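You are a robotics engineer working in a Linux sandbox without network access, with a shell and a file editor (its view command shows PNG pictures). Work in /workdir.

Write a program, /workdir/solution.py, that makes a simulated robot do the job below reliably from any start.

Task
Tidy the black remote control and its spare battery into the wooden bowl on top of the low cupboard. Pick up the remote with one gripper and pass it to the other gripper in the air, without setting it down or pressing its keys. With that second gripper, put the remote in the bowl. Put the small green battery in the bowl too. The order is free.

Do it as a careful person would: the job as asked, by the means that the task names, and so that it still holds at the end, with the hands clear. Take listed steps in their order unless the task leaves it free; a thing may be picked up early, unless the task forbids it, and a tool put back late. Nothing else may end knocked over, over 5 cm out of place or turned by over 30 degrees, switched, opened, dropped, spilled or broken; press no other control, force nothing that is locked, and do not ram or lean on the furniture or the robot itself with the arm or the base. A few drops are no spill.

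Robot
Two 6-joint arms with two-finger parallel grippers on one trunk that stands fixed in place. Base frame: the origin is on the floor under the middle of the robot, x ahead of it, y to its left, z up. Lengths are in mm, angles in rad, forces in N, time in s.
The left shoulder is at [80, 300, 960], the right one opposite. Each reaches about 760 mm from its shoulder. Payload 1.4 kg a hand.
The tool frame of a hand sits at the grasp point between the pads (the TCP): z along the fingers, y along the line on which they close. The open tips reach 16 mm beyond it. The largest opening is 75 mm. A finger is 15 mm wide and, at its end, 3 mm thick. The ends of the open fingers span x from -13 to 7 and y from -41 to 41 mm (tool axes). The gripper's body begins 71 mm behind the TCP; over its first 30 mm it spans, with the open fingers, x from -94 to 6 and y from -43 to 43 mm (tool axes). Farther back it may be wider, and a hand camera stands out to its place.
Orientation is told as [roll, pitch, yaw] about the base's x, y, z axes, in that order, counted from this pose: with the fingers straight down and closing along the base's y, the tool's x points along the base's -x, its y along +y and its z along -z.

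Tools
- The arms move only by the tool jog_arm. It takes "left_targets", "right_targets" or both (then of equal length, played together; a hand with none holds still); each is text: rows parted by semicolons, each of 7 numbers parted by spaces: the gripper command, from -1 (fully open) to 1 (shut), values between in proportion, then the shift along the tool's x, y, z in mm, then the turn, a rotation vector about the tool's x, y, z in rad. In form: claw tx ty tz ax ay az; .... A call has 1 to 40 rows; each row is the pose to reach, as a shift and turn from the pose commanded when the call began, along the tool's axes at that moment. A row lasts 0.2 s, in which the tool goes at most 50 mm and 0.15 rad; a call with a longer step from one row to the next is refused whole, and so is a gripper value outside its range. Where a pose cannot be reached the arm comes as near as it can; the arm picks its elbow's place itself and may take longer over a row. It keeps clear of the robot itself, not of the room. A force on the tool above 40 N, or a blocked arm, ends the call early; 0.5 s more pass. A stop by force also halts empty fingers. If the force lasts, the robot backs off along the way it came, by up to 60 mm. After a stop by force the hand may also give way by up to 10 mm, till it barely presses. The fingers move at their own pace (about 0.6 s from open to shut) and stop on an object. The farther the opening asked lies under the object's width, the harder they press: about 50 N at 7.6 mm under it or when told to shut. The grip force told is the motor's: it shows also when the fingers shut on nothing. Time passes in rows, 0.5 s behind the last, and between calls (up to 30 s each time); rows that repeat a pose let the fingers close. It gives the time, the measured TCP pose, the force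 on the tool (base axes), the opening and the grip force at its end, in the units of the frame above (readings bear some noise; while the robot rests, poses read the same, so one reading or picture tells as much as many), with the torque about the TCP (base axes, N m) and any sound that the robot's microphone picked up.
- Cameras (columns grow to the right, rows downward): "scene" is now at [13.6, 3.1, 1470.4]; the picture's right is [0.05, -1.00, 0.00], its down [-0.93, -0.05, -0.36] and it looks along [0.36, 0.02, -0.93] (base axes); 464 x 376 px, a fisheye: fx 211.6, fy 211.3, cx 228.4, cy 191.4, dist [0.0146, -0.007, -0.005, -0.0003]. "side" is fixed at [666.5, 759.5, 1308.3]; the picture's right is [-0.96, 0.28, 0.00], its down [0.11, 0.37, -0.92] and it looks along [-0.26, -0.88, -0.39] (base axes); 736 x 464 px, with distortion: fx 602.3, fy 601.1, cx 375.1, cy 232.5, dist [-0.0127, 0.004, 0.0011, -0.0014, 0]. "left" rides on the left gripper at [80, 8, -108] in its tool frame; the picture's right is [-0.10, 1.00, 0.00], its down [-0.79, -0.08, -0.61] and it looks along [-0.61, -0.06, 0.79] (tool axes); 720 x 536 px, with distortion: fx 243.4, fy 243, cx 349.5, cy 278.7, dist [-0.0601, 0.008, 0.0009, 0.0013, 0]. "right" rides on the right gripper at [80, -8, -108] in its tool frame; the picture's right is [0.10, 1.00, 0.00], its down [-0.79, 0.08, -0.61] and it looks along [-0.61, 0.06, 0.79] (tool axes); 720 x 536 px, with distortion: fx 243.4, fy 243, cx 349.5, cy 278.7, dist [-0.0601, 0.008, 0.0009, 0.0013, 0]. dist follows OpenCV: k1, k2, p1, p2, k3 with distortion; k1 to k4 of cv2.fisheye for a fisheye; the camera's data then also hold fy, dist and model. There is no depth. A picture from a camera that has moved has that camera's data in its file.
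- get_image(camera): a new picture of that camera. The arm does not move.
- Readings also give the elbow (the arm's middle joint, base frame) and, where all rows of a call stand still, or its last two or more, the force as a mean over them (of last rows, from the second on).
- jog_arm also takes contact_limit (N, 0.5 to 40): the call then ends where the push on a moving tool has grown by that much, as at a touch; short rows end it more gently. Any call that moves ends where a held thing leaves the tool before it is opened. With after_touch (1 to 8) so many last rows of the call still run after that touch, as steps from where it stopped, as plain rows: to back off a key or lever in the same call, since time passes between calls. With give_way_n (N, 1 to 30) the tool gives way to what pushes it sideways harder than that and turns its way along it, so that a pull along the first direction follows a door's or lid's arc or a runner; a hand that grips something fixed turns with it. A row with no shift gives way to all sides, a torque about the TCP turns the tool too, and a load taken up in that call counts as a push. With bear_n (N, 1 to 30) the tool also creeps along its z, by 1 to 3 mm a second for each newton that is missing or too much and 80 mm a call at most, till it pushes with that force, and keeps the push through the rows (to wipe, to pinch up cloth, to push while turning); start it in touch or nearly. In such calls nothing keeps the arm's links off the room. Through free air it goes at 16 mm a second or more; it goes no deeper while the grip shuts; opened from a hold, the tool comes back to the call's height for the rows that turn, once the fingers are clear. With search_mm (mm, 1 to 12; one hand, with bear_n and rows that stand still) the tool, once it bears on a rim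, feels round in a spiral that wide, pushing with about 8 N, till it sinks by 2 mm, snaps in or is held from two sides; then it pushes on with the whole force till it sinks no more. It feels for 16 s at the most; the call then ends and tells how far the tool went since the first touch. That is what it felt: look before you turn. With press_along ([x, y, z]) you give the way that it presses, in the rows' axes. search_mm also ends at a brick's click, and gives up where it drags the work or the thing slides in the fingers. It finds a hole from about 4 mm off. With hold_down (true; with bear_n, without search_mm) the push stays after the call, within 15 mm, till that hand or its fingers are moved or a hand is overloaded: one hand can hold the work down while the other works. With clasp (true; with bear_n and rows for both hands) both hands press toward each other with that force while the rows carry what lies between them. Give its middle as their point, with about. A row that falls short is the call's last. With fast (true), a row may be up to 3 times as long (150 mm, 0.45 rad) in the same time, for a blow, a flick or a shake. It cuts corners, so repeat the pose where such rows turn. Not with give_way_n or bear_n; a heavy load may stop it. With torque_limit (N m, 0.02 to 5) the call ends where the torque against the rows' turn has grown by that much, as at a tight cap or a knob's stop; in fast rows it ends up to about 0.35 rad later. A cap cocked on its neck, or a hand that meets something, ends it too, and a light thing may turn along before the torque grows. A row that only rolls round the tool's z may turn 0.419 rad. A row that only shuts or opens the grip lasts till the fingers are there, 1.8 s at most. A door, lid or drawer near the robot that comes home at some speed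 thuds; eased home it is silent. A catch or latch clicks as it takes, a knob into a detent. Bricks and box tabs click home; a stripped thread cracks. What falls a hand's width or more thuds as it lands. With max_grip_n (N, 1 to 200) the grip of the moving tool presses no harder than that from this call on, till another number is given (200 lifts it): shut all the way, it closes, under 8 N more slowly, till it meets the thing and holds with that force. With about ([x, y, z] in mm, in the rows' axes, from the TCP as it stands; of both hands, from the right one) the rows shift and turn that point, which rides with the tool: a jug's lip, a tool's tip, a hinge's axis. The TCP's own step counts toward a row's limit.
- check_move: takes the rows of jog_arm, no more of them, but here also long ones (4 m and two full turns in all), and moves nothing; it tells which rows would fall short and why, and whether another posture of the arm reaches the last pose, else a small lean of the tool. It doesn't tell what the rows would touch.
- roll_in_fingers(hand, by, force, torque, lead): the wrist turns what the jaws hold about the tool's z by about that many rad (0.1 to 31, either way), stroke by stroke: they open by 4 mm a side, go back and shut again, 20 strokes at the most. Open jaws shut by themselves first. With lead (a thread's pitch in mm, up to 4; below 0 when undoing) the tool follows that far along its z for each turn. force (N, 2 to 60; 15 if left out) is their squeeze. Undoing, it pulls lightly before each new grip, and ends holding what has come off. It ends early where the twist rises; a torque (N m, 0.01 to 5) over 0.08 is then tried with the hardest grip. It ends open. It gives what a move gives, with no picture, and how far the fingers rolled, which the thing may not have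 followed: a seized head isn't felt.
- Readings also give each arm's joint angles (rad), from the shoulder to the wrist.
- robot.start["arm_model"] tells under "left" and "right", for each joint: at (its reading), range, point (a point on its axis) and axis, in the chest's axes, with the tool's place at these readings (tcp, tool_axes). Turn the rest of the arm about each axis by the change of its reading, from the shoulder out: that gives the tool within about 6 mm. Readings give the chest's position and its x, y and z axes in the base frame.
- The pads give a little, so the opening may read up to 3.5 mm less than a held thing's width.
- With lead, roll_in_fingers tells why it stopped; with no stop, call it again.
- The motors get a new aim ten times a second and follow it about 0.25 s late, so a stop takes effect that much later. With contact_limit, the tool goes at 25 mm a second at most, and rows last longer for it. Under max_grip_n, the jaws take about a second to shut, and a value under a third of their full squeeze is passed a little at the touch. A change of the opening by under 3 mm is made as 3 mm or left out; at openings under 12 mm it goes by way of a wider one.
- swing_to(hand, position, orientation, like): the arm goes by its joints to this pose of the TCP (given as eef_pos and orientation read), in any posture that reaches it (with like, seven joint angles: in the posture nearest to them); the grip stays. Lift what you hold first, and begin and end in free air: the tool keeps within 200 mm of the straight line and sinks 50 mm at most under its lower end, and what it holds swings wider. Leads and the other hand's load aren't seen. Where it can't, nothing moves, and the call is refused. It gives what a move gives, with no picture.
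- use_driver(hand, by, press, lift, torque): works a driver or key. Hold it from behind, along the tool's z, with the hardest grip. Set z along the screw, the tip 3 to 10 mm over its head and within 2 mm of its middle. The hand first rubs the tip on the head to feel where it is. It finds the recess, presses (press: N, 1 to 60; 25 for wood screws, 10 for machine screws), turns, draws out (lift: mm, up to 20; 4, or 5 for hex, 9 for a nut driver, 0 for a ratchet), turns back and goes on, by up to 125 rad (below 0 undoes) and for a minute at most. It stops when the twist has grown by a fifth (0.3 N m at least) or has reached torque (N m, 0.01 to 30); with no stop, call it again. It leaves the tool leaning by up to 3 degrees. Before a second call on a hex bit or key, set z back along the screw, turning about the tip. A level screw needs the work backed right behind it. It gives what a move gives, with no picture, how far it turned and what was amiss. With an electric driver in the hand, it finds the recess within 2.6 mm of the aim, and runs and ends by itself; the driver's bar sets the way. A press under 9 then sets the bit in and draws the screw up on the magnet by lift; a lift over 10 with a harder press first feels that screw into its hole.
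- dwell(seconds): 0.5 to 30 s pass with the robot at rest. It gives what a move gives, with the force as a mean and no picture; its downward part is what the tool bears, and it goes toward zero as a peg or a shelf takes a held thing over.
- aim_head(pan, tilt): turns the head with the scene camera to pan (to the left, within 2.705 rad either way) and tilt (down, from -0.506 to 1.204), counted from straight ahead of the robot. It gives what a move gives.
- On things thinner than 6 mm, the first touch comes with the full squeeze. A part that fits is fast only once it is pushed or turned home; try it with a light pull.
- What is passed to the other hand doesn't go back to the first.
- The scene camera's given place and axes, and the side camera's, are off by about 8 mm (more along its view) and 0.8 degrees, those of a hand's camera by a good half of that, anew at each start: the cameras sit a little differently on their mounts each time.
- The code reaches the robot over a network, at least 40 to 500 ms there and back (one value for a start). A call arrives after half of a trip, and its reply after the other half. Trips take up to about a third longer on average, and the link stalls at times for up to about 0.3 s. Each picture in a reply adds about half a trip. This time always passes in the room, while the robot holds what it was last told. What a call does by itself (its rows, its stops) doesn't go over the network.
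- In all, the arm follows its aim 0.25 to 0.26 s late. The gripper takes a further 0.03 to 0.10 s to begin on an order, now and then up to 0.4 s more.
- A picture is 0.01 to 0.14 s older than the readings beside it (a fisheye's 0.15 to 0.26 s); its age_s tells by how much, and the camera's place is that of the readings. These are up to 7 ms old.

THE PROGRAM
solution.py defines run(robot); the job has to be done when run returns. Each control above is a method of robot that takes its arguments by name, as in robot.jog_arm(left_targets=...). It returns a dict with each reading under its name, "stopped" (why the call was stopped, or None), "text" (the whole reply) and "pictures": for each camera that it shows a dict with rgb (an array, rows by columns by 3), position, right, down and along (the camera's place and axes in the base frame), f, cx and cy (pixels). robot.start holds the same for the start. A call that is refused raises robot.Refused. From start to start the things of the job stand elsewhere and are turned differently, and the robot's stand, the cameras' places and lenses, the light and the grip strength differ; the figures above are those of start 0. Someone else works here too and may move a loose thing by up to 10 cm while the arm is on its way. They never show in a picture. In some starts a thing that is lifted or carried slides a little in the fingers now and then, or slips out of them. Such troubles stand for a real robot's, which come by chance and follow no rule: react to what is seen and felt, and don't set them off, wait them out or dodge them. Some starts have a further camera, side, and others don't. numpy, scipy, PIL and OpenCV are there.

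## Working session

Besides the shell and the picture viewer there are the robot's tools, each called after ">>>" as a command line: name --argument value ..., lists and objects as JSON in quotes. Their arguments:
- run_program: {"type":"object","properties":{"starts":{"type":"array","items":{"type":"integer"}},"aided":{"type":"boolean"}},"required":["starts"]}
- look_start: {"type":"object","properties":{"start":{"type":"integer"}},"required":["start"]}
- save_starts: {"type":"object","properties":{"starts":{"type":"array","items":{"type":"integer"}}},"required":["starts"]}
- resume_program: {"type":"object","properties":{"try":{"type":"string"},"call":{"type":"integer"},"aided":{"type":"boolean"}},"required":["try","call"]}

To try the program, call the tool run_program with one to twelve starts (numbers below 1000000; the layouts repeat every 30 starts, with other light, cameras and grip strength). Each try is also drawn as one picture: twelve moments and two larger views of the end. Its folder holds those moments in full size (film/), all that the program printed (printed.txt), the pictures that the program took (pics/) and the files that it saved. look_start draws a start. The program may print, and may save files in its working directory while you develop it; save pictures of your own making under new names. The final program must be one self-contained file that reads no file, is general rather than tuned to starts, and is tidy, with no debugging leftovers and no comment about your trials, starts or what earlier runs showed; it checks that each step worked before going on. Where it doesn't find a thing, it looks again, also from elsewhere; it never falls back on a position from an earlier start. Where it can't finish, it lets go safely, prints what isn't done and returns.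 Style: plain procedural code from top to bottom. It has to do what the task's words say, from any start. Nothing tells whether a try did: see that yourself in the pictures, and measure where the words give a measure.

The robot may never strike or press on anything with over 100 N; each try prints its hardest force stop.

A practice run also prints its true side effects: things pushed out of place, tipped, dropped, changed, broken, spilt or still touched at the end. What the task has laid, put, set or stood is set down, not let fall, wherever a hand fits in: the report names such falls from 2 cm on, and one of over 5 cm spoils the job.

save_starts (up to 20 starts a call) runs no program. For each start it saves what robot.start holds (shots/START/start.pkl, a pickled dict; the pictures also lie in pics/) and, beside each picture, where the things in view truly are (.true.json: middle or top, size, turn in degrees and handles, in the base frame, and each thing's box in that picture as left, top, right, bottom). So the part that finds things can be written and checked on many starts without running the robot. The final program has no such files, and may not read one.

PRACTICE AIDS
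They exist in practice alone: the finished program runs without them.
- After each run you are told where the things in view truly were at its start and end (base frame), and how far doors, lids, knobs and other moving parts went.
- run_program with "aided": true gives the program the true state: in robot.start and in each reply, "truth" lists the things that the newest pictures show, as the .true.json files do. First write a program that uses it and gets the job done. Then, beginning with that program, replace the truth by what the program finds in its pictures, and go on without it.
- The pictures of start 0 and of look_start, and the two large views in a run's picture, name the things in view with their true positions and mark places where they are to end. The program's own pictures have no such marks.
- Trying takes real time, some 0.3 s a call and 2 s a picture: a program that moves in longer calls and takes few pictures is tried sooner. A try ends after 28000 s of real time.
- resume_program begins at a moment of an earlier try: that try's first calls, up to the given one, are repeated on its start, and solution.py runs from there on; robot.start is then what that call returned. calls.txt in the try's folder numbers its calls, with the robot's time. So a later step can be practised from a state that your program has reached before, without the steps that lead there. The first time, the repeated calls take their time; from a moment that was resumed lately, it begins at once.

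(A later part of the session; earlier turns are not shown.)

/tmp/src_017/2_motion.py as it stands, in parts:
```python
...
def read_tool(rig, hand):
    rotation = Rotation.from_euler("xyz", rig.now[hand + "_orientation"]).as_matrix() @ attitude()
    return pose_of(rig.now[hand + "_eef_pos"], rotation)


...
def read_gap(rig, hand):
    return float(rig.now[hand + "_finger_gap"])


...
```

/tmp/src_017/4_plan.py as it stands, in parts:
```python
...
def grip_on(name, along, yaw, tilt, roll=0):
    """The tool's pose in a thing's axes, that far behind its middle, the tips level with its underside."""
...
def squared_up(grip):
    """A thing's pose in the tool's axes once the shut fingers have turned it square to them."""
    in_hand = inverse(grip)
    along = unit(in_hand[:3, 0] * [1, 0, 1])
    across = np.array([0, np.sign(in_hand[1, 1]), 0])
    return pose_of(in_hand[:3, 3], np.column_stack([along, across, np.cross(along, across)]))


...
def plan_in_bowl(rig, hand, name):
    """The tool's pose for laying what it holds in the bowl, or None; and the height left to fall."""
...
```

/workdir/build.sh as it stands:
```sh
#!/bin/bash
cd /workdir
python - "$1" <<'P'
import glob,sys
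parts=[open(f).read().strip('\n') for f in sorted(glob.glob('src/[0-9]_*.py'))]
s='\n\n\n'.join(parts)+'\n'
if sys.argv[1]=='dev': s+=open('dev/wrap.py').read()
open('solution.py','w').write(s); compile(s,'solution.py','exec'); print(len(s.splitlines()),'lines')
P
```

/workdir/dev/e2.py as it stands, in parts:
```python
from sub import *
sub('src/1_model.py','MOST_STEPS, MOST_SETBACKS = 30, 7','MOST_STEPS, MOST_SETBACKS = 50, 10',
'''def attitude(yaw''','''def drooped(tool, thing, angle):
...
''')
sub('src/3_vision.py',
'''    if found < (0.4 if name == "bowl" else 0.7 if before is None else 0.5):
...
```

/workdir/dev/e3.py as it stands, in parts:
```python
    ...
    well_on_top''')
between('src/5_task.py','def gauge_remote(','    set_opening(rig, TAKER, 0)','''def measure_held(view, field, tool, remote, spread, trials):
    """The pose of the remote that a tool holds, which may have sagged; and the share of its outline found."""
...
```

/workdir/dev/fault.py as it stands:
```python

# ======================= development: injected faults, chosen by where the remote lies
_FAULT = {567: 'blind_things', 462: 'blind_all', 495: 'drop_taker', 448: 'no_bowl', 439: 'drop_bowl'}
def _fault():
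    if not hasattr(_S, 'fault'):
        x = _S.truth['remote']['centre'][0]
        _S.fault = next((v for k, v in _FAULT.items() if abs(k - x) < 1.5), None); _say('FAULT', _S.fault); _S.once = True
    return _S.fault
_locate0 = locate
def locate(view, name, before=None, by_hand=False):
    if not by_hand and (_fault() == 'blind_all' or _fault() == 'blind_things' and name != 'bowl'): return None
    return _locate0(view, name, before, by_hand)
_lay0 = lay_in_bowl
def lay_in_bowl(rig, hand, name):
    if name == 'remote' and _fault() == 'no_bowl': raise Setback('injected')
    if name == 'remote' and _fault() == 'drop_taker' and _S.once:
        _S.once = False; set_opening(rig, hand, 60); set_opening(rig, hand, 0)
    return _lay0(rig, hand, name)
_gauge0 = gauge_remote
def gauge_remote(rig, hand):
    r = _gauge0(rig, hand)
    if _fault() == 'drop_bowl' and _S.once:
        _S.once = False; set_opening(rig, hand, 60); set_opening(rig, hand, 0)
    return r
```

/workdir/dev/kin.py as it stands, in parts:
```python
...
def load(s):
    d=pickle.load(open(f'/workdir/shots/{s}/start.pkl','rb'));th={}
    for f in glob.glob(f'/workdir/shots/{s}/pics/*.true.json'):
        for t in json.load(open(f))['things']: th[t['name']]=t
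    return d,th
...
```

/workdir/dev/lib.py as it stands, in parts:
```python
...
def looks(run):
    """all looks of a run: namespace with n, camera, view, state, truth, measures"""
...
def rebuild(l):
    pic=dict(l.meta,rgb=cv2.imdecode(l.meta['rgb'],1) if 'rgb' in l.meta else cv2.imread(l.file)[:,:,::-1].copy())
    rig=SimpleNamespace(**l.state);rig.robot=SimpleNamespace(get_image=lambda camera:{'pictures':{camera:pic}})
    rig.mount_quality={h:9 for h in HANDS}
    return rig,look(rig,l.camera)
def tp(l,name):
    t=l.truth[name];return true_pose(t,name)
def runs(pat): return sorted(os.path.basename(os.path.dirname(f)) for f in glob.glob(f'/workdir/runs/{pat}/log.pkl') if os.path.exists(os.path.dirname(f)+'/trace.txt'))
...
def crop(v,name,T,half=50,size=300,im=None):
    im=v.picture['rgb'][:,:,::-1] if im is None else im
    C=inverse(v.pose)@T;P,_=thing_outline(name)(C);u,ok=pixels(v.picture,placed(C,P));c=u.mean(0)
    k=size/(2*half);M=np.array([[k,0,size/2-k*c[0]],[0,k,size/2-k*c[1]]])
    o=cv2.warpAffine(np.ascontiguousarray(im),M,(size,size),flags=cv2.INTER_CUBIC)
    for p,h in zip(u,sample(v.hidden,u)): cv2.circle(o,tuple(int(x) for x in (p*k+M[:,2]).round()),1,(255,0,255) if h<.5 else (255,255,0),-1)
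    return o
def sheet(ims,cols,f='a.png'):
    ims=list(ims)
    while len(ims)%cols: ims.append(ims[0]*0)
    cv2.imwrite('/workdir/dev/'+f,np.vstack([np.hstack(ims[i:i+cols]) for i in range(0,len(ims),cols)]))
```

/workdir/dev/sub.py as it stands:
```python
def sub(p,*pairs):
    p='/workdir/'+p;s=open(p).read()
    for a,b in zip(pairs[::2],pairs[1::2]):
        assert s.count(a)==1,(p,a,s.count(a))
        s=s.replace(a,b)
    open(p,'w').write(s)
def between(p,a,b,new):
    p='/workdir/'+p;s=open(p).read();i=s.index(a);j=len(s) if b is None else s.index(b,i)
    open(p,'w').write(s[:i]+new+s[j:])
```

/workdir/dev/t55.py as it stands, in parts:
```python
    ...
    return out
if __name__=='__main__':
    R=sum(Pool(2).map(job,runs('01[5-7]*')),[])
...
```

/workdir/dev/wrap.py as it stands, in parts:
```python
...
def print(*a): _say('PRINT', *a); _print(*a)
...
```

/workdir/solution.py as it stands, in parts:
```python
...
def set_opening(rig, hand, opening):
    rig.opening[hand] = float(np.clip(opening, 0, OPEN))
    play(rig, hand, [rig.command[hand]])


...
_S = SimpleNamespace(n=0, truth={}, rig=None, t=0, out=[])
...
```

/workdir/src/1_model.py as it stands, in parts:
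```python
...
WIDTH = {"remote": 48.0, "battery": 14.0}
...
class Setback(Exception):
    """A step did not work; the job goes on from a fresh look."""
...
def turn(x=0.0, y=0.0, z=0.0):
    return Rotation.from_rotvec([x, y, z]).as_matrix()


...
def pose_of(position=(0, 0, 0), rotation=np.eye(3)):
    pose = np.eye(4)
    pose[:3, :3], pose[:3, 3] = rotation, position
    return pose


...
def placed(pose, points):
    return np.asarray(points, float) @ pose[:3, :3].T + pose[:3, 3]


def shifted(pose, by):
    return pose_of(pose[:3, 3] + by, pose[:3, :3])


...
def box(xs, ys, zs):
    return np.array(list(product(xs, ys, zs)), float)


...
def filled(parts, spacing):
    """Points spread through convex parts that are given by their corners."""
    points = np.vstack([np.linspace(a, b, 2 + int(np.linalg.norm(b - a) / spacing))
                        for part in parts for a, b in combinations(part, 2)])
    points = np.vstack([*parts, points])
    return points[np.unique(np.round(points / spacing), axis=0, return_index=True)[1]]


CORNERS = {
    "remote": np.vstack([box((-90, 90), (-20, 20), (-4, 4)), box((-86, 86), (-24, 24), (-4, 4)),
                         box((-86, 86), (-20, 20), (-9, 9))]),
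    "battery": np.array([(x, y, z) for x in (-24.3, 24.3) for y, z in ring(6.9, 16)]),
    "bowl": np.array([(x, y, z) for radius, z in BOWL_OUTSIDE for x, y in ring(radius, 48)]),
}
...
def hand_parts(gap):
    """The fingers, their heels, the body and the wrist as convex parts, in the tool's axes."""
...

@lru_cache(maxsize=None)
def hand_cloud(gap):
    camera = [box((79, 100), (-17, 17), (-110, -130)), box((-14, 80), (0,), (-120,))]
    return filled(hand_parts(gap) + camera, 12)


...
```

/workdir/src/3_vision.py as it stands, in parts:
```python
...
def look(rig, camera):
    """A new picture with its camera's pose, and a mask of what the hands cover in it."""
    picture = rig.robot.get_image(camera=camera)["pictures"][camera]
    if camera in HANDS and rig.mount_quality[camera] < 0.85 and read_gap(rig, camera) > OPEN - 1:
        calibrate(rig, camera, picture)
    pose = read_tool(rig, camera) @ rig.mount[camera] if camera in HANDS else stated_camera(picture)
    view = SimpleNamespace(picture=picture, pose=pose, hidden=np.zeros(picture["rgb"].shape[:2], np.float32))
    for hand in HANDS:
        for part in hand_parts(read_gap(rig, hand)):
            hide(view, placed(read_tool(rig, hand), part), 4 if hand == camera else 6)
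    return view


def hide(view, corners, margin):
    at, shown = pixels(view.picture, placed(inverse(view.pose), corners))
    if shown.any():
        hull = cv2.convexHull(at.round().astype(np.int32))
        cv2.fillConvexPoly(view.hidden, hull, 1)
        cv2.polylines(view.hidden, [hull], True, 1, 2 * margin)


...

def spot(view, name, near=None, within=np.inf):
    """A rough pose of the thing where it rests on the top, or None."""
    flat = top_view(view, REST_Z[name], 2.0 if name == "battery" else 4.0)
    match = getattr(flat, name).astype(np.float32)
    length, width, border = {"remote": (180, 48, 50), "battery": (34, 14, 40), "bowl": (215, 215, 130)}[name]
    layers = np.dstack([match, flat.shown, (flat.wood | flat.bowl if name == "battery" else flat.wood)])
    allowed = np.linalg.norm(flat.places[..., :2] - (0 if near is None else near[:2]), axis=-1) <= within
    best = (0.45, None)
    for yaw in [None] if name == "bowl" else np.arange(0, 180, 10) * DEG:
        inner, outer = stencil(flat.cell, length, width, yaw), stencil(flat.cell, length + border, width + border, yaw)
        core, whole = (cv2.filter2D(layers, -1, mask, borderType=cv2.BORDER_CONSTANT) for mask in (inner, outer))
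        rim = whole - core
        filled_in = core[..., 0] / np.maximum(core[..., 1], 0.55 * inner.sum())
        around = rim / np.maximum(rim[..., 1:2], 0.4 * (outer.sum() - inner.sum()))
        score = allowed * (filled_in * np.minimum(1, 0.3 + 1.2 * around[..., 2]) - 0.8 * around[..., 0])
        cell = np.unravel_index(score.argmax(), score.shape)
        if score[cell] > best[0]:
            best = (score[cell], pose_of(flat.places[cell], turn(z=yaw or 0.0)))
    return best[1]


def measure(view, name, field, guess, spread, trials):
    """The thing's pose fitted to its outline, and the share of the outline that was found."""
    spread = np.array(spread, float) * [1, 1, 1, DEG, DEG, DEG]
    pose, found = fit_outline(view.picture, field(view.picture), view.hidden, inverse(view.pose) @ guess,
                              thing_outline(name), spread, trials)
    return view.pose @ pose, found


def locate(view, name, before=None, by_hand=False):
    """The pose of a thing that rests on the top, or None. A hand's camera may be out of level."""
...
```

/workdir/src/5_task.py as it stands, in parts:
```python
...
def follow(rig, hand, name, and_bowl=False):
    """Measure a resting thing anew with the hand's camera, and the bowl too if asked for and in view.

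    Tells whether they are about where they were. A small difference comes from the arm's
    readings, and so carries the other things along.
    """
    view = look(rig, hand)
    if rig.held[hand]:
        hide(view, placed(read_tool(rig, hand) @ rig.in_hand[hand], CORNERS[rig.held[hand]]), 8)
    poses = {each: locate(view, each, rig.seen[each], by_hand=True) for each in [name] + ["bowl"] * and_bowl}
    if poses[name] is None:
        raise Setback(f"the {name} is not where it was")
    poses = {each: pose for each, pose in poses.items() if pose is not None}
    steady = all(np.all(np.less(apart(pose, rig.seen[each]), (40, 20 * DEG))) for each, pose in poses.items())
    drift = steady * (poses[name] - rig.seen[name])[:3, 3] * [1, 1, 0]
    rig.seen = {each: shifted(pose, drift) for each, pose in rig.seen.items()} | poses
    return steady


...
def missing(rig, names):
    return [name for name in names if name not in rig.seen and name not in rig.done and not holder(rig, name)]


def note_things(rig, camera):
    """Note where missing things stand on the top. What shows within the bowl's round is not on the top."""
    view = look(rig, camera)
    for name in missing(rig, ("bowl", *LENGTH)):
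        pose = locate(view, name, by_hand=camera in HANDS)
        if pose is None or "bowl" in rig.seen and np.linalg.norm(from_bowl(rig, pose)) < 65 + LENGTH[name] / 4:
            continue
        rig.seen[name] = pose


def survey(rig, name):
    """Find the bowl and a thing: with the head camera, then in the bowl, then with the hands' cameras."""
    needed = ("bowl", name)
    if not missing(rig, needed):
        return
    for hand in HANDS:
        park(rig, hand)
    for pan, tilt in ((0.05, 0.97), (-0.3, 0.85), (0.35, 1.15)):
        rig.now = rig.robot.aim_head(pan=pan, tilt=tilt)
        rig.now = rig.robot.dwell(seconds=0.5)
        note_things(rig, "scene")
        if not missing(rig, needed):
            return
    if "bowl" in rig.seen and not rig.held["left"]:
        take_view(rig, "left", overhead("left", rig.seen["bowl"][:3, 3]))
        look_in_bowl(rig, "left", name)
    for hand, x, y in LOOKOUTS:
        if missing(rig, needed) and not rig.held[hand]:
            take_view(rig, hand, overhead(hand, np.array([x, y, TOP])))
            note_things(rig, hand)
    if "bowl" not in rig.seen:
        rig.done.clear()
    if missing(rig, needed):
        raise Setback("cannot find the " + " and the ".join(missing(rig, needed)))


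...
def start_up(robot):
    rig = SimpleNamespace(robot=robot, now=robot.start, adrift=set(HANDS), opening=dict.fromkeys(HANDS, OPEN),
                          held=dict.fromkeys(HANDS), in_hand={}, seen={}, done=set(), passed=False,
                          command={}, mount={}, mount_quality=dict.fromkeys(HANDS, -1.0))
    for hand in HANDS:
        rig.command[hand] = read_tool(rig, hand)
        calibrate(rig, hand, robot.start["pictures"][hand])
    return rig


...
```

```bash
cd /workdir; grep -n -A42 "lost the remote" runs/019_start92/trace.txt | cut -c1-150 | grep -v "open "; echo; grep -E "^#[0-9]+ [0-9]+s [A-Z]|measure" runs/019_start109/trace.txt | head -48 | cut -c1-120
```

```text
159:#117 202s PRINT Setback: the left hand has lost the remote
160-#117 202s RECOVER
162-#119 205s     move left (480 104 981 y-17 p-16.6 r-0.1) err [-1.4 -0.9  0.7] 0.4deg F [-1.5  0.9 -0.7] gap 14.8
163-#120 206s     move right (310 -400 991 y-20 p-8.0 r-0.1) err [-0.3  0.6  0.2] 0.2deg F [-4.8  1.8 -3.3] gap 74.9
164-#121 209s     move left (314 398 990 y19 p-8.2 r0.0) err [ 3.5 -2.1  0.2] 0.8deg F [6.1 1.2 2.3] gap 14.8
165-#124 212s   measure bowl (547 92 910 y-0 p0.0 r0.0) found 0.93 true [541, 81, 855] y171 t0
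166-#124 212s   measure remote (403 683 809 y16 p-0.0 r0.0) found 0.87 true [543, 80, 882] y-13 t7
167-#124 212s FETCH left remote
169-#126 217s     move left (336 668 1000 y12 p-14.3 r4.0) err [ 1.2  1.1 -0.5] 0.3deg F [ -6.6 -10.1  -5. ] gap 74.9
170-#127 217s   measure remote (410 674 809 y13 p0.0 r-0.0) found 0.00 true [543, 80, 882] y-13 t7
171-#127 217s PRINT Setback: the remote is not where it was
172-#127 217s RECOVER
173-#128 219s     move left (339 668 1001 y12 p-14.1 r4.0) err [2.4 0.3 0.1] 0.2deg F [-4.3 -3.8 -2.4] gap 74.9
174-#129 220s     move right (311 -401 993 y-20 p-8.1 r-0.1) err [-0.1  0.   1. ] 0.1deg F [-3.1  2.3 -2.9] gap 74.9
175-#130 222s     move left (313 399 987 y20 p-7.9 r-0.3) err [ 2.6 -0.6 -3.4] 0.4deg F [4.3 2.4 1.4] gap 74.9
176-#133 225s   measure bowl (547 92 910 y-0 p0.0 r0.0) found 0.91 true [541, 81, 855] y171 t0
177-#133 225s   measure remote (399 681 809 y16 p0.0 r-0.0) found 0.84 true [543, 80, 882] y-13 t7
178-#133 225s FETCH left remote
180-#135 230s     move left (434 618 1000 y120 p-12.5 r-11.5) err [ 1.1 -1.7 -0.2] 0.6deg F [-8.9 -6.8 -4.5] gap 74.9
181-#136 230s   measure remote (484 534 819 y2 p18.6 r-0.3) found 0.72 true [543, 80, 882] y-13 t7
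182-#136 230s   measure remote (406 689 809 y6 p0.4 r0.2) found 0.00 true [543, 80, 882] y-13 t7
183-#136 230s PRINT Setback: the remote is not where it was
184-#136 230s RECOVER
185-#137 232s     move left (435 617 1004 y120 p-12.5 r-11.7) err [ 1.5 -0.7  2.9] 0.3deg F [3.1 3.3 2.2] gap 74.9
186-#138 233s     move right (310 -401 996 y-20 p-8.1 r-0.1) err [-0.6  0.3  0.8] 0.1deg F [-2.3  1.2 -2.3] gap 74.9
187-#139 237s     move left (311 398 989 y19 p-7.7 r-0.3) err [ 0.6 -1.9 -0.9] 0.8deg F [4.  1.9 1.7] gap 74.9
188-#142 240s   measure bowl (547 92 910 y-0 p0.0 r0.0) found 0.94 true [541, 81, 855] y171 t0
189-#142 240s   measure remote (398 685 809 y17 p0.0 r-0.0) found 0.87 true [543, 80, 882] y-13 t7
190-#142 240s FETCH left remote
192-#144 244s     move left (336 710 1000 y-24 p-12.2 r11.5) err [ 3.9 -0.7  0.1] 0.5deg F [-6.8 -9.6 -5.4] gap 74.9
193-#145 244s   measure remote (400 695 809 y17 p0.0 r0.0) found 0.00 true [543, 80, 882] y-13 t7
194-#145 244s PRINT Setback: the remote is not where it was
195-#145 244s RECOVER
196-#146 246s     move left (340 710 996 y-24 p-12.2 r12.5) err [ 3.2  0.3 -4.8] 0.6deg F [-1.1 -1.5 -2.3] gap 74.9
197-#147 247s     move right (310 -401 997 y-20 p-8.0 r-0.1) err [-0.6  0.4  0.1] 0.2deg F [-1.9  0.8 -2. ] gap 74.9
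198-#148 250s     move left (312 398 990 y20 p-8.5 r-0.2) err [ 2.5 -2.5 -0.2] 0.6deg F [4.6 2.  2.6] gap 74.9
199-#151 253s   measure bowl (547 92 910 y-0 p0.0 r0.0) found 0.92 true [541, 81, 855] y171 t0
200-#151 253s   measure remote (399 680 809 y15 p0.0 r-0.0) found 0.89 true [543, 80, 882] y-13 t7
201-#151 253s FETCH left remote

#0 0s RECOVER
#9 13s FAULT blind_all
#18 24s   measure bowl (469 145 904 y0 p1.6 r1.1) found 0.92 true [465, 142, 855] y46 t0
#18 24s   measure remote (539 448 809 y89 p2.6 r-0.9) found 0.47 true [462, -203, 809] y61 t0
#21 29s   measure remote (528 373 809 y-1 p-0.4 r0.1) found 0.55 true [462, -203, 809] y61 t0
#24 34s   measure remote (474 -215 801 y64 p0.1 r0.6) found 0.93 true [462, -203, 809] y61 t0
#24 34s   measure battery (568 -64 807 y15 p0.0 r0.0) found 1.00 true [563, -68, 807] y190 t0
#24 34s FETCH left battery
#27 38s   measure battery (566 -61 807 y13 p0.0 r0.0) found 1.00 true [563, -68, 807] y190 t0
#27 38s   measure battery (566 -61 807 y13 p0.0 r0.0) found 1.00 true [563, -68, 807] y190 t0
#27 38s   measure bowl (461 142 913 y0 p1.0 r1.3) found 1.00 true [465, 142, 855] y46 t0
#27 38s   measure bowl (462 140 911 y-0 p0.5 r2.0) found 1.00 true [465, 142, 855] y46 t0
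#27 38s PICK left battery
#30 44s   measure battery (568 -69 808 y12 p-0.0 r-0.0) found 1.00 true [563, -68, 807] y190 t0
#30 44s   measure battery (568 -69 808 y12 p-0.0 r0.0) found 1.00 true [563, -68, 807] y190 t0
#30 44s   measure bowl (496 68 914 y0 p-0.9 r-0.8) found 0.77 true [507, 72, 855] y45 t0
#30 44s   measure bowl (445 150 913 y0 p-1.0 r-8.1) found 0.36 true [507, 72, 855] y45 t0
#30 44s FETCH right battery
#34 57s   measure battery (557 -70 807 y10 p0.0 r0.0) found 1.00 true [563, -68, 807] y190 t0
#34 57s   measure battery (557 -70 808 y10 p0.0 r-0.0) found 1.00 true [563, -68, 807] y190 t0
#34 57s   measure bowl (504 69 911 y0 p1.0 r0.9) found 0.98 true [507, 72, 855] y45 t0
#34 57s   measure bowl (504 69 911 y-0 p1.0 r0.8) found 0.98 true [507, 72, 855] y45 t0
#34 57s PICK right battery
#37 62s   measure battery (562 -66 807 y11 p0.0 r-0.0) found 1.00 true [563, -68, 807] y190 t0
#37 62s   measure battery (562 -66 807 y11 p0.0 r-0.0) found 1.00 true [563, -68, 807] y190 t0
#37 62s   measure bowl (504 70 916 y0 p0.7 r2.3) found 0.80 true [507, 72, 855] y45 t0
#37 62s   measure bowl (504 70 916 y0 p0.9 r2.1) found 0.82 true [507, 72, 855] y45 t0
#40 67s   measure battery (561 -67 807 y11 p0.0 r-0.0) found 1.00 true [563, -68, 807] y190 t0
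#40 67s   measure battery (561 -67 807 y11 p0.0 r-0.0) found 1.00 true [563, -68, 807] y190 t0
#43 71s   measure battery (563 -67 806 y11 p0.0 r0.0) found 1.00 true [563, -68, 807] y190 t0
#43 71s   measure battery (563 -67 806 y11 p0.1 r-0.0) found 1.00 true [563, -68, 807] y190 t0
#49 81s LAY_IN_BOWL right battery
#51 86s   measure bowl (506 71 912 y0 p1.8 r0.6) found 0.96 true [507, 72, 855] y45 t0
#51 86s   measure bowl (506 71 912 y0 p1.8 r0.6) found 0.96 true [507, 72, 855] y45 t0
#52 90s LET_GO right
#56 96s   measure bowl (507 70 912 y0 p2.0 r0.6) found 1.00 true [507, 72, 855] y45 t0
#56 96s   measure bowl (507 70 913 y0 p2.0 r0.6) found 1.00 true [507, 72, 855] y45 t0
#56 96s WITHDRAW
#57 102s FETCH right remote
#60 106s   measure remote (458 -201 804 y62 p0.7 r9.5) found 1.00 true [462, -203, 809] y61 t0
#60 106s   measure remote (459 -202 802 y62 p-0.6 r8.3) found 1.00 true [462, -203, 809] y61 t0
#60 106s   measure bowl (502 72 912 y0 p1.8 r1.2) found 0.96 true [507, 72, 855] y45 t0
#60 106s   measure bowl (502 72 912 y0 p1.9 r1.0) found 0.97 true [507, 72, 855] y45 t0
#60 106s PICK right remote
#63 111s   measure remote (466 -191 804 y62 p-1.8 r0.7) found 1.00 true [462, -203, 809] y61 t0
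#63 111s   measure remote (467 -191 803 y62 p-1.9 r0.7) found 1.00 true [462, -203, 809] y61 t0
#63 111s   measure bowl (507 78 915 y-0 p-1.0 r5.4) found 1.00 true [507, 72, 855] y45 t0
#66 115s   measure remote (465 -193 805 y62 p-1.2 r0.9) found 1.00 true [462, -203, 809] y61 t0
```

```bash
cd /workdir/dev; cat > t58.py <<'E'
from lib import *
ims=[]
for l in looks('019_start92'):
    if l.n in (124,136):
        rig,v=rebuild(l)
        m=max([m for m in l.measures if m[0]=='remote'],key=lambda m:m[3])
        ims.append(crop(v,'remote',m[2],half=110 if l.n==124 else 200,size=560))
sheet(ims,2)
E
python t58.py
```

```text
(no output)
```

View /workdir/dev/a.png

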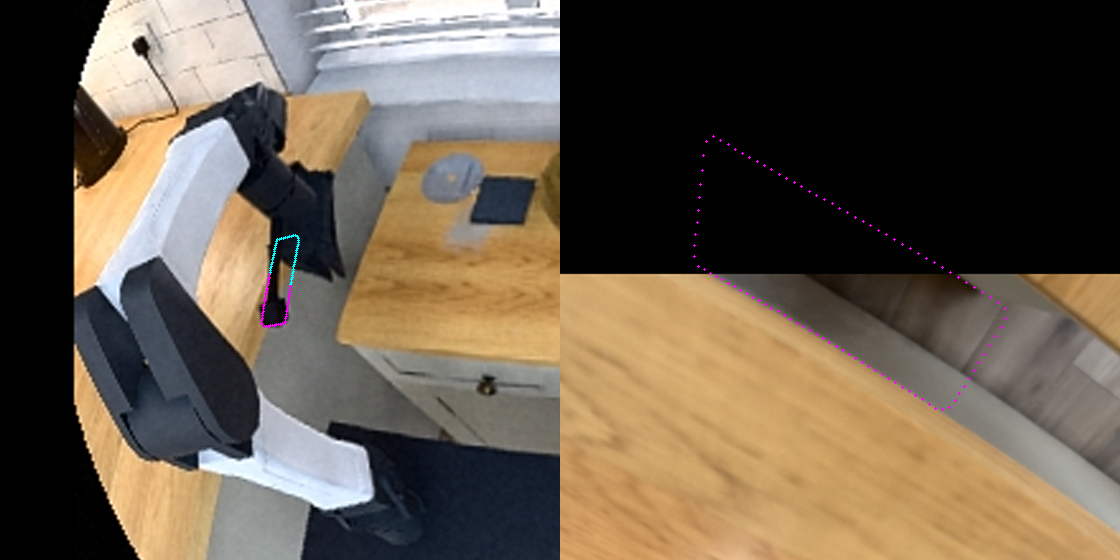

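```bash
cd /workdir/dev; python - <<'E'
from sub import *
sub('src/1_model.py','''@lru_cache(maxsize=None)
def hand_cloud(gap):
    camera = [box((79, 100), (-17, 17), (-110, -130)), box((-14, 80), (0,), (-120,))]
    return filled(hand_parts(gap) + camera, 12)
''','''CAMERA_PARTS = [box((79, 100), (-17, 17), (-110, -130)), box((-14, 80), (0,), (-120,))]


@lru_cache(maxsize=None)
def hand_cloud(gap):
    return filled(hand_parts(gap) + CAMERA_PARTS, 12)
''')
sub('src/3_vision.py','''        for part in hand_parts(read_gap(rig, hand)):
''','''        for part in hand_parts(read_gap(rig, hand)) + ([] if hand == camera else CAMERA_PARTS):
''')
sub('src/5_task.py','''    if poses[name] is None:
        raise''','''    if poses[name] is None:
        rig.ruled_out.append(placed(rig.seen[name], CORNERS[name]))
        raise''','''    view = look(rig, camera)
    for name in missing(''','''    view = look(rig, camera)
    for corners in rig.ruled_out:
        hide(view, corners, 3)
    for name in missing(''','''    if missing(rig, needed):
        raise Setback("cannot''','''    if missing(rig, needed):
        rig.ruled_out.clear()
        raise Setback("cannot''','seen={}, done=set()','seen={}, ruled_out=[], done=set()')
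E
cat > t59.py <<'E'
from lib import *
ims=[]
for l in looks('019_start92'):
    if l.n in (124,133):
        rig,v=rebuild(l)
        im=v.picture['rgb'][:,:,::-1].copy(); im[v.hidden>.5]=im[v.hidden>.5]//2+np.array([100,0,100],np.uint8)
        print(locate(v,'remote'))
        ims.append(cv2.resize(im,None,fx=1.6,fy=1.6))
sheet(ims[:1],1)
E
python t59.py
```

```text
[[  -0.5   -0.9   -0.   462.9]
 [   0.9   -0.5   -0.  -474.5]
 [  -0.     0.     1.   809. ]
 [   0.     0.     0.     1. ]]
[[  -0.6   -0.8   -0.   461.7]
 [   0.8   -0.6   -0.  -473.6]
 [  -0.     0.     1.   809. ]
 [   0.     0.     0.     1. ]]
```

View /workdir/dev/a.png

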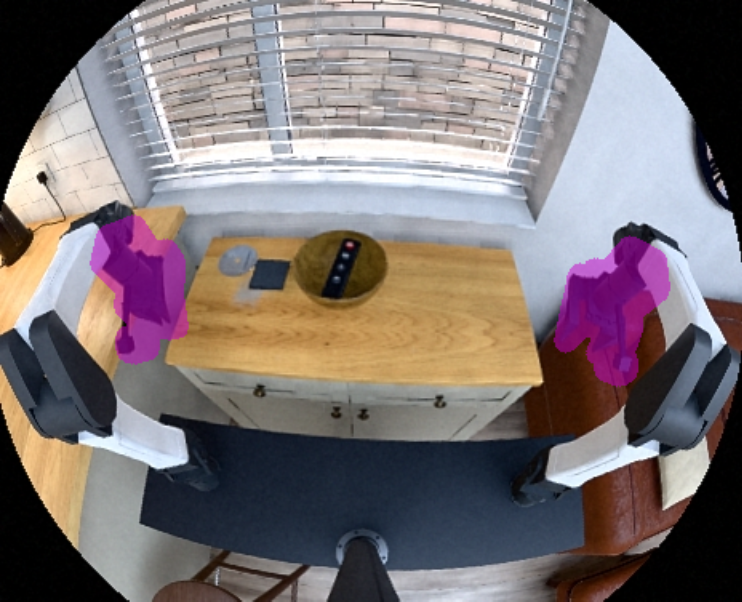

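```bash
cd /workdir/dev; cat > t60.py <<'E'
from lib import *
import inspect
from multiprocessing import Pool
src=open('/workdir/src/3_vision.py').read()
s=src[src.index('def spot('):src.index('def measure(')].replace('def spot(','def spot2(').replace('best = (0.45, None)','best = (0.2, None)').replace('turn(z=yaw or 0.0)))','turn(z=yaw or 0.0)), filled_in[cell], around[cell][2], around[cell][0],core[cell][1]/inner.sum())').replace('return best[1]','return best')
exec(s)
def job(run):
    out=[]
    for l in looks(run):
        if l.camera!='scene' and (read_tool(SimpleNamespace(**l.state),l.camera)[2,3]<975 or any(l.state['held'].values())): continue
        rig,v=rebuild(l)
        for name in ('remote','battery'):
            if name not in l.truth: continue
            G=tp(l,name); h0=v.hidden.copy()
            for k in range(2):
                b=spot2(v,name)
                if b[1] is None: break
                true=np.linalg.norm((b[1]-G)[:2,3])<70 and G[2,3]<812
                out.append((run,l.n,l.camera,name,true,b[0],*b[2:],*b[1][:2,3],np.linalg.norm((b[1]-tp(l,'bowl'))[:2,3])))
                if not true: break
                hide(v,placed(b[1],CORNERS[name]),8)
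            v.hidden=h0
    return out
if __name__=='__main__':
    R=sum(Pool(2).map(job,runs('01[5-9]*')),[]);pickle.dump(R,open('t60.pkl','wb'))
    np.set_printoptions(precision=2)
    for name in ('remote','battery'):
        for head in (True,False):
            for true in (True,False):
                A=np.array([r[5:] for r in R if r[3]==name and (r[2]=='scene')==head and r[4]==true and (true or r[5]>.45)])
                print(name,'head' if head else 'hand',true,len(A))
                if len(A): print(np.percentile(A,[0,3,10,50] if true else [50,90,100],axis=0))
E
time python t60.py
```

```text
remote head True 75
[[   0.67    0.68    0.58    0.      1.    394.   -332.    258.05]
 [   0.77    0.85    0.62    0.01    1.    402.88 -324.08  331.33]
 [   0.81    0.88    0.71    0.02    1.    435.6  -266.4   339.6 ]
 [   0.87    0.91    0.86    0.05    1.    494.   -196.    383.72]]
remote head False 50
[[  0.49   0.67   0.39   0.09   0.57 452.   446.   544.66]
 [  0.54   0.94   0.63   0.26   1.   710.4  712.   601.29]
 [  0.6    0.97   0.69   0.26   1.   722.   732.   732.01]]
remote hand True 117
[[   0.28    0.28    0.49    0.      0.46  390.   -364.    266.05]
 [   0.56    0.64    0.56    0.01    0.51  407.92 -328.16  289.59]
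 [   0.7     0.83    0.6     0.04    0.57  430.   -287.2   326.93]
 [   0.81    0.9     0.81    0.09    1.    498.   -200.    395.99]]
remote hand False 92
[[  0.59   0.76   0.58   0.1    0.61 530.   282.   284.58]
 [  0.73   0.9    0.77   0.29   1.   709.6  502.8  482.79]
 [  0.89   0.96   0.94   0.35   1.   874.   600.   755.84]]
battery head True 57
[[   0.73    0.73    0.8     0.      1.    366.   -144.    140.13]
 [   0.77    0.77    0.81    0.      1.    380.   -142.64  159.39]
 [   0.83    0.83    0.83    0.01    1.    421.2   -98.    159.39]
 [   0.9     0.93    0.89    0.03    1.    524.    -32.    214.02]]
battery head False 27
[[  0.9    1.     0.82   0.12   1.   504.   212.    28.6 ]
 [  0.92   1.     0.84   0.14   1.   556.8  214.4   33.06]
 [  0.95   1.     0.93   0.17   1.   622.   342.    70.71]]
battery hand True 52
[[   0.76    0.78    0.79    0.      1.    362.   -150.    115.52]
 [   0.82    0.83    0.84    0.01    1.    369.06 -148.    151.57]
 [   0.9     0.92    0.85    0.01    1.    424.2  -101.    165.75]
 [   0.95    0.98    0.88    0.04    1.    493.    -40.    219.53]]
battery hand False 38
[[  0.96   0.99   0.89   0.04   1.   506.   192.    15.96]
 [  0.97   1.     0.91   0.05   1.   619.6  267.8   47.52]
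 [  0.98   1.     0.92   0.08   1.   632.   358.   118.47]]
real	5m1.351s
user	8m34.493s
sys	0m5.191s
```

```bash
cd /workdir/dev; python - <<'E'
from sub import *
sub('src/3_vision.py','    best = (0.45, None)\n','    best = (0.63 if near is None and name == "remote" else 0.45, None)\n')
E
python t20.py | cut -c1-200; python t59.py; cd ..; ./build.sh dev; sed -i "s/^_FAULT = .*/_FAULT = {439: 'drop_bowl', 567: 'drop_bowl', 495: 'drop_battery', 448: 'drop_battery_bowl'}/" dev/fault.py; python - <<'E'
p='/workdir/dev/fault.py';s=open(p).read()
s=s.replace("    return _lay0(","    if name == 'battery' and _fault() == 'drop_battery' and _S.once:\n        _S.once = False; set_opening(rig, hand, 30); set_opening(rig, hand, 0)\n    return _lay0(")
s+='''_follow0 = follow
def follow(rig, hand, name, and_bowl=False):
    r = _follow0(rig, hand, name, and_bowl)
    if _fault() == 'drop_battery_bowl' and _S.once and rig.held[hand] == 'battery':
        _S.once = False; set_opening(rig, hand, 30); set_opening(rig, hand, 0)
    return r
'''
open(p,'w').write(s)
E
cat dev/fault.py >> solution.py
```

```text
scene remote visible 34 missed [] wrong []
scene battery visible 69 missed [] wrong []
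scene bowl visible 37 missed [] wrong []
right remote visible 7 missed [] wrong [(13, 0.3, [135, 620, -9]), (43, 0.3, [107, 594, -3])]
right battery visible 48 missed [(3, 534), (33, 533), (56, 474), (63, 541)] wrong [(11, 0.7, [56, 30, -2]), (41, 0.2, [63, 20, -2])]
right bowl visible 0 missed [] wrong []
left remote visible 23 missed [(0, 696), (12, 622), (20, 643), (23, 722), (30, 696), (33, 471), (42, 622), (50, 650), (53, 723), (60, 699), (63, 463)] wrong [(7, 0.0, [-124, 471, -72]), (10, 1.0, [-86
left battery visible 54 missed [(0, 509), (2, 548), (7, 447), (10, 540), (13, 405), (19, 539), (21, 309), (22, 496), (25, 296), (28, 328), (32, 547), (35, 472), (36, 448), (37, 449), (38, 479), (40, 5
left bowl visible 0 missed [] wrong [(32, 0.5, [-59, 59, 0]), (62, 0.5, [-60, 63, 0])]
None
None
1281 lines
```

>>> run_program --starts '[92,102,108,114]' --aided true

```text
start 92: the program ran to its end; ended at 218 s after 129 calls; force stops 0; side effects: remote was dropped, not set down; remote control was let fall 9 cm into its place; picture: runs/020_start92/film.png
truly, at the start (base frame, mm): remote control middle [439.0, -270.0, 809.0], turned 14.0 degrees; wooden salad bowl middle [541.0, 81.0, 855.0], turned 81.0 degrees; rechargeable battery middle [547.0, -159.0, 807.0], turned 138.0 degrees; remote control volume down key middle [447.0, -305.0, 820.0], slid to -0.0 (shut 0.0, open 2.0); remote control volume up key middle [439.0, -272.0, 820.0], slid to -0.0 (shut 0.0, open 2.0); remote control channel key middle [432.0, -239.0, 820.0], slid to -0.0 (shut 0.0, open 2.0); remote control power key middle [424.0, -206.0, 820.0], slid to -0.0 (shut 0.0, open 2.0); slate coaster middle [583.0, 279.0, 809.0], turned -93.0 degrees; slate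 coaster middle [582.0, 282.0, 803.0], turned -90.0 degrees; left games cupboard drawer middle [443.0, 275.0, 671.0], slid to 0.0 (shut 0.0, open 300.0); right games cupboard drawer middle [443.0, -175.0, 671.0], slid to 0.0 (shut 0.0, open 300.0); film disc middle [635.0, 391.0, 801.0], turned -180.0 degrees
truly, at the end (base frame, mm): remote control middle [538.0, 151.0, 882.0], turned -98.0 degrees; wooden salad bowl middle [540.0, 153.0, 855.0], turned 80.0 degrees; rechargeable battery middle [543.0, 172.0, 815.0], turned 0.0 degrees; remote control volume down key middle [503.0, 157.0, 896.0], slid to -0.0 (shut 0.0, open 2.0); slate coaster middle [583.0, 279.0, 809.0], turned -93.0 degrees; slate coaster middle [582.0, 282.0, 803.0], turned -90.0 degrees; remote control volume up key middle [537.0, 153.0, 893.0], slid to -0.0 (shut 0.0, open 2.0); left games cupboard drawer middle [443.0, 275.0, 671.0], slid to 0.0 (shut 0.0, open 300.0); film disc middle [635.0, 391.0, 801.0], turned -180.0 degrees; remote control channel key middle [570.0, 148.0, 891.0], slid to -0.0 (shut 0.0, open 2.0); remote control power key middle [604.0, 143.0, 888.0], slid to -0.0 (shut 0.0, open 2.0); right games cupboard drawer middle [443.0, -175.0, 671.0], slid to 0.0 (shut 0.0, open 300.0)
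truly, parts that move: remote control volume down key slides from 0 (shut) to 2 (open) mm: -0 at the start, -0 to -0 on the way, -0 at the end; remote control volume up key slides from 0 (shut) to 2 (open) mm: -0 at the start, -0 to -0 on the way, -0 at the end; remote control channel key slides from 0 (shut) to 2 (open) mm: -0 at the start, -0 to -0 on the way, -0 at the end; remote control power key slides from 0 (shut) to 2 (open) mm: -0 at the start, -0 to -0 on the way, -0 at the end; left games cupboard drawer slides from 0 (shut) to 300 (open) mm: 0 at the start, 0 to 0 on the way, 0 at the end; right games cupboard drawer slides from 0 (shut) to 300 (open) mm: 0 at the start, 0 to 0 on the way, 0 at the end; lounge blind slat 29 turns from -75 (shut) to 75 (open) degrees: -22 at the start, -22 to -22 on the way, -22 at the end; lounge blind slat 28 turns from -75 (shut) to 75 (open) degrees: -22 at the start, -22 to -22 on the way, -22 at the end
Setback: the left hand has lost the remote
The remote is in the bowl.
The battery is in the bowl.

start 102: the program ran to its end; ended at 123 s after 84 calls; force stops 0; side effects: remote was dropped, not set down; remote control was let fall 8 cm into its place; picture: runs/020_start102/film.png
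truly, at the start (base frame, mm): remote control middle [567.0, -178.0, 809.0], turned 151.0 degrees; wooden salad bowl middle [505.0, 187.0, 855.0], turned 180.0 degrees; rechargeable battery middle [415.0, 40.0, 807.0], turned 139.0 degrees; remote control power key middle [535.0, -236.0, 820.0], slid to -0.0 (shut 0.0, open 2.0); remote control channel key middle [552.0, -206.0, 820.0], slid to -0.0 (shut 0.0, open 2.0); remote control volume up key middle [568.0, -176.0, 820.0], slid to -0.0 (shut 0.0, open 2.0); remote control volume down key middle [584.0, -146.0, 820.0], slid to -0.0 (shut 0.0, open 2.0); left games cupboard drawer middle [493.0, 325.0, 671.0], slid to 0.0 (shut 0.0, open 300.0); right games cupboard drawer middle [493.0, -125.0, 671.0], slid to 0.0 (shut 0.0, open 300.0); slate coaster middle [633.0, 322.0, 809.0], turned -93.0 degrees; slate coaster middle [632.0, 325.0, 803.0], turned -90.0 degrees; film disc middle [685.0, 435.0, 801.0], turned -180.0 degrees
truly, at the end (base frame, mm): remote control middle [503.0, 187.0, 882.0], turned -69.0 degrees; wooden salad bowl middle [505.0, 187.0, 855.0], turned 180.0 degrees; rechargeable battery middle [507.0, 192.0, 815.0], turned -167.0 degrees; remote control volume down key middle [470.0, 174.0, 896.0], slid to -0.0 (shut 0.0, open 2.0); remote control volume up key middle [502.0, 187.0, 894.0], slid to -0.0 (shut 0.0, open 2.0); remote control channel key middle [534.0, 199.0, 892.0], slid to -0.0 (shut 0.0, open 2.0); remote control power key middle [565.0, 211.0, 890.0], slid to -0.0 (shut 0.0, open 2.0); left games cupboard drawer middle [493.0, 325.0, 671.0], slid to 0.0 (shut 0.0, open 300.0); slate coaster middle [633.0, 322.0, 809.0], turned -93.0 degrees; slate coaster middle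 [632.0, 325.0, 803.0], turned -90.0 degrees; film disc middle [685.0, 435.0, 801.0], turned -180.0 degrees
truly, parts that move: remote control power key slides from 0 (shut) to 2 (open) mm: -0 at the start, -0 to -0 on the way, -0 at the end; remote control channel key slides from 0 (shut) to 2 (open) mm: -0 at the start, -0 to -0 on the way, -0 at the end; remote control volume up key slides from 0 (shut) to 2 (open) mm: -0 at the start, -0 to -0 on the way, -0 at the end; remote control volume down key slides from 0 (shut) to 2 (open) mm: -0 at the start, -0 to 2 on the way, -0 at the end; left games cupboard drawer slides from 0 (shut) to 300 (open) mm: 0 at the start, 0 to 0 on the way, 0 at the end; right games cupboard drawer slides from 0 (shut) to 300 (open) mm: 0 at the start, 0 to 0 on the way, 0 at the end; lounge blind slat 29 turns from -75 (shut) to 75 (open) degrees: -22 at the start, -22 to -22 on the way, -22 at the end; lounge blind slat 28 turns from -75 (shut) to 75 (open) degrees: -22 at the start, -22 to -22 on the way, -22 at the end
Setback: the left hand has lost the remote
The remote is in the bowl.
The battery is in the bowl.

start 108: the program ran to its end; ended at 177 s after 105 calls; force stops 0; side effects: none; picture: runs/020_start108/film.png
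truly, at the start (base frame, mm): remote control middle [495.0, -276.0, 809.0], turned 27.0 degrees; wooden salad bowl middle [551.0, 134.0, 855.0], turned 83.0 degrees; rechargeable battery middle [428.0, -45.0, 807.0], turned -118.0 degrees; remote control channel key middle [480.0, -248.0, 820.0], slid to -0.0 (shut 0.0, open 2.0); remote control volume up key middle [496.0, -278.0, 820.0], slid to -0.0 (shut 0.0, open 2.0); remote control volume down key middle [512.0, -308.0, 820.0], slid to -0.0 (shut 0.0, open 2.0); left games cupboard drawer middle [493.0, 325.0, 671.0], slid to 0.0 (shut 0.0, open 300.0); slate coaster middle [633.0, 333.0, 809.0], turned -93.0 degrees; slate coaster middle [632.0, 336.0, 803.0], turned -90.0 degrees; right games cupboard drawer middle [493.0, -125.0, 671.0], slid to 0.0 (shut 0.0, open 300.0); film disc middle [685.0, 445.0, 801.0], turned -180.0 degrees
truly, at the end (base frame, mm): remote control middle [550.0, 63.0, 882.0], turned -130.0 degrees; wooden salad bowl middle [550.0, 58.0, 855.0], turned 82.0 degrees; rechargeable battery middle [563.0, 67.0, 815.0], turned 164.0 degrees; left games cupboard drawer middle [493.0, 325.0, 671.0], slid to 0.0 (shut 0.0, open 300.0); slate coaster middle [633.0, 333.0, 809.0], turned -93.0 degrees; slate coaster middle [632.0, 336.0, 803.0], turned -90.0 degrees; remote control volume down key middle [522.0, 83.0, 898.0], slid to -0.0 (shut 0.0, open 2.0); remote control volume up key middle [548.0, 62.0, 894.0], slid to -0.0 (shut 0.0, open 2.0); film disc middle [685.0, 445.0, 801.0], turned -180.0 degrees
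truly, parts that move: remote control channel key slides from 0 (shut) to 2 (open) mm: -0 at the start, -0 to -0 on the way, -0 at the end; remote control volume up key slides from 0 (shut) to 2 (open) mm: -0 at the start, -0 to -0 on the way, -0 at the end; remote control volume down key slides from 0 (shut) to 2 (open) mm: -0 at the start, -0 to -0 on the way, -0 at the end; left games cupboard drawer slides from 0 (shut) to 300 (open) mm: 0 at the start, 0 to 0 on the way, 0 at the end; right games cupboard drawer slides from 0 (shut) to 300 (open) mm: 0 at the start, 0 to 0 on the way, 0 at the end; remote control power key slides from 0 (shut) to 2 (open) mm: -0 at the start, -0 to -0 on the way, -0 at the end; lounge blind slat 29 turns from -75 (shut) to 75 (open) degrees: -22 at the start, -22 to -22 on the way, -22 at the end; lounge blind slat 28 turns from -75 (shut) to 75 (open) degrees: -22 at the start, -22 to -22 on the way, -22 at the end
Setback: the left hand has lost the battery
The remote is in the bowl.
The battery is in the bowl.

start 114: the program ran to its end; ended at 161 s after 88 calls; force stops 0; side effects: aa cell was dropped, not set down; rechargeable battery was let fall 14 cm into its place; picture: runs/020_start114/film.png
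truly, at the start (base frame, mm): remote control middle [448.0, -249.0, 809.0], turned 110.0 degrees; wooden salad bowl middle [506.0, 179.0, 855.0], turned -18.0 degrees; rechargeable battery middle [522.0, -57.0, 807.0], turned 148.0 degrees; remote control power key middle [386.0, -272.0, 820.0], slid to -0.0 (shut 0.0, open 2.0); remote control channel key middle [418.0, -260.0, 820.0], slid to -0.0 (shut 0.0, open 2.0); remote control volume up key middle [450.0, -248.0, 820.0], slid to -0.0 (shut 0.0, open 2.0); remote control volume down key middle [482.0, -237.0, 820.0], slid to -0.0 (shut 0.0, open 2.0); left games cupboard drawer middle [493.0, 325.0, 671.0], slid to 0.0 (shut 0.0, open 300.0); right games cupboard drawer middle [493.0, -125.0, 671.0], slid to 0.0 (shut 0.0, open 300.0); slate coaster middle [581.0, 398.0, 809.0], turned -93.0 degrees; slate coaster middle [580.0, 401.0, 803.0], turned -90.0 degrees; film disc middle [633.0, 511.0, 801.0], turned -180.0 degrees
truly, at the end (base frame, mm): remote control middle [502.0, 182.0, 882.0], turned -118.0 degrees; wooden salad bowl middle [506.0, 179.0, 855.0], turned -19.0 degrees; rechargeable battery middle [533.0, 192.0, 815.0], turned 21.0 degrees; remote control volume down key middle [472.0, 197.0, 898.0], slid to -0.0 (shut 0.0, open 2.0); remote control volume up key middle [502.0, 181.0, 893.0], slid to -0.0 (shut 0.0, open 2.0); slate coaster middle [581.0, 398.0, 809.0], turned -93.0 degrees; slate coaster middle [580.0, 401.0, 803.0], turned -90.0 degrees; remote control channel key middle [532.0, 165.0, 888.0], slid to -0.0 (shut 0.0, open 2.0); remote control power key middle [561.0, 150.0, 883.0], slid to -0.0 (shut 0.0, open 2.0); left games cupboard drawer middle [493.0, 325.0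, 671.0], slid to 0.0 (shut 0.0, open 300.0); film disc middle [633.0, 511.0, 801.0], turned -180.0 degrees
truly, parts that move: remote control power key slides from 0 (shut) to 2 (open) mm: -0 at the start, -0 to -0 on the way, -0 at the end; remote control channel key slides from 0 (shut) to 2 (open) mm: -0 at the start, -0 to -0 on the way, -0 at the end; remote control volume up key slides from 0 (shut) to 2 (open) mm: -0 at the start, -0 to -0 on the way, -0 at the end; remote control volume down key slides from 0 (shut) to 2 (open) mm: -0 at the start, -0 to -0 on the way, -0 at the end; left games cupboard drawer slides from 0 (shut) to 300 (open) mm: 0 at the start, 0 to 0 on the way, 0 at the end; right games cupboard drawer slides from 0 (shut) to 300 (open) mm: 0 at the start, 0 to 0 on the way, 0 at the end; lounge blind slat 29 turns from -75 (shut) to 75 (open) degrees: -22 at the start, -22 to -22 on the way, -22 at the end; lounge blind slat 28 turns from -75 (shut) to 75 (open) degrees: -22 at the start, -22 to -22 on the way, -22 at the end
Setback: the left hand has lost the battery
The remote is in the bowl.
The battery is in the bowl.
```

```bash
cd /workdir/dev; python - <<'E'
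import pickle
L=pickle.load(open('/workdir/runs/020_start102/log.pkl','rb'))
e=[e for e in L if e[0]=='call' and e[2]=='get_image'][2]
print(list(e[4].keys())); print(e[4]['stopped'] if 'stopped' in e[4] else None)
E
cat > t61.py <<'E'
from lib import *
from multiprocessing import Pool
def job(a):
    x,y=a;out=[]
    for name,grips in (('battery',[grip_on('battery',0,0,t,r) for t,r in ((5,0),(-15,18),(25,-12))]),('remote',[shifted(grip_on('remote',53,0,25),[0,0,-6])])):
        for g in grips:
            rig=SimpleNamespace(seen={'bowl':pose_of([x,y,910])},in_hand={'left':squared_up(g)},now={'left_finger_gap':WIDTH[name]})
            t,f=plan_in_bowl(rig,'left',name);out.append(f)
    return out
xs=range(420,741,40);ys=range(-40,321,60)
R=Pool(2).map(job,list(product(xs,ys)))
R=np.array(R).reshape(len(xs),len(ys),-1)
print('     ',*['%-17d'%y for y in ys])
for x,row in zip(xs,R): print(x,' | '.join(' '.join('%3.0f'%v for v in c) for c in row))
import kin
B=np.array([kin.load(s)[1]['wooden salad bowl']['centre'] for s in kin.SS if s<35]);print(B.min(0),B.max(0))
E
time python t61.py
```

```text
['stopped', 'text', 'taken']
None
      -40               20                80                140               200               260               320              
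420   5  11   8  -1 |   5  10   8  -0 |   4  10   8  -0 |   4  10   8  -0 |   4  10   8  -0 |   5  10   8  -0 |   5  10   8  -0
460   7  13   9  -1 |   5  11   8  -0 |   4  10   8  -0 |   4  10   8  -0 |   4  10   8  -0 |   5  10   8  -0 |   5  10   8  -0
500   9  14  10  -1 |   6  14   9  -0 |   5  11   8  -0 |   4  10   8  -1 |   4  10   8  -0 |   4  10   8  -0 |   4  10   8  -0
540  13  17  11   1 |  10  13  10  -0 |   7  12   9  -1 |   6  12   8  -0 |   5  11   8  -0 |   4  10   8  -0 |   4  10   8  -0
580  21  18  16   2 |  13  17  12   2 |  11  14  10  -1 |   8  13  10  -0 |   7  12   9  -0 |   6  12   9  -1 |   6  12   9  -0
620  29 inf inf  20 |  20  23  17   3 |  17  19  13   4 |  12  17  11  -0 |  12  15  10  -1 |  10  13  10  -1 |  11  15  10  -1
660 inf inf inf inf |  33  35 inf  20 |  25  27  19   7 |  20  24  16   2 |  17  20  14   4 |  16  18  12   4 |  15  18  12   4
700 inf inf inf inf | inf inf inf inf | inf inf inf inf |  33  32  27  20 |  32 inf  21  12 |  26  34  21   8 |  24 inf  20   7
740 inf inf inf inf | inf inf inf inf | inf inf inf inf | inf inf inf inf | inf inf inf inf | inf inf inf inf | inf inf inf inf
[409.  81. 855.] [624. 377. 855.]
real	0m37.546s
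user	1m13.024s
sys	0m0.084s
```

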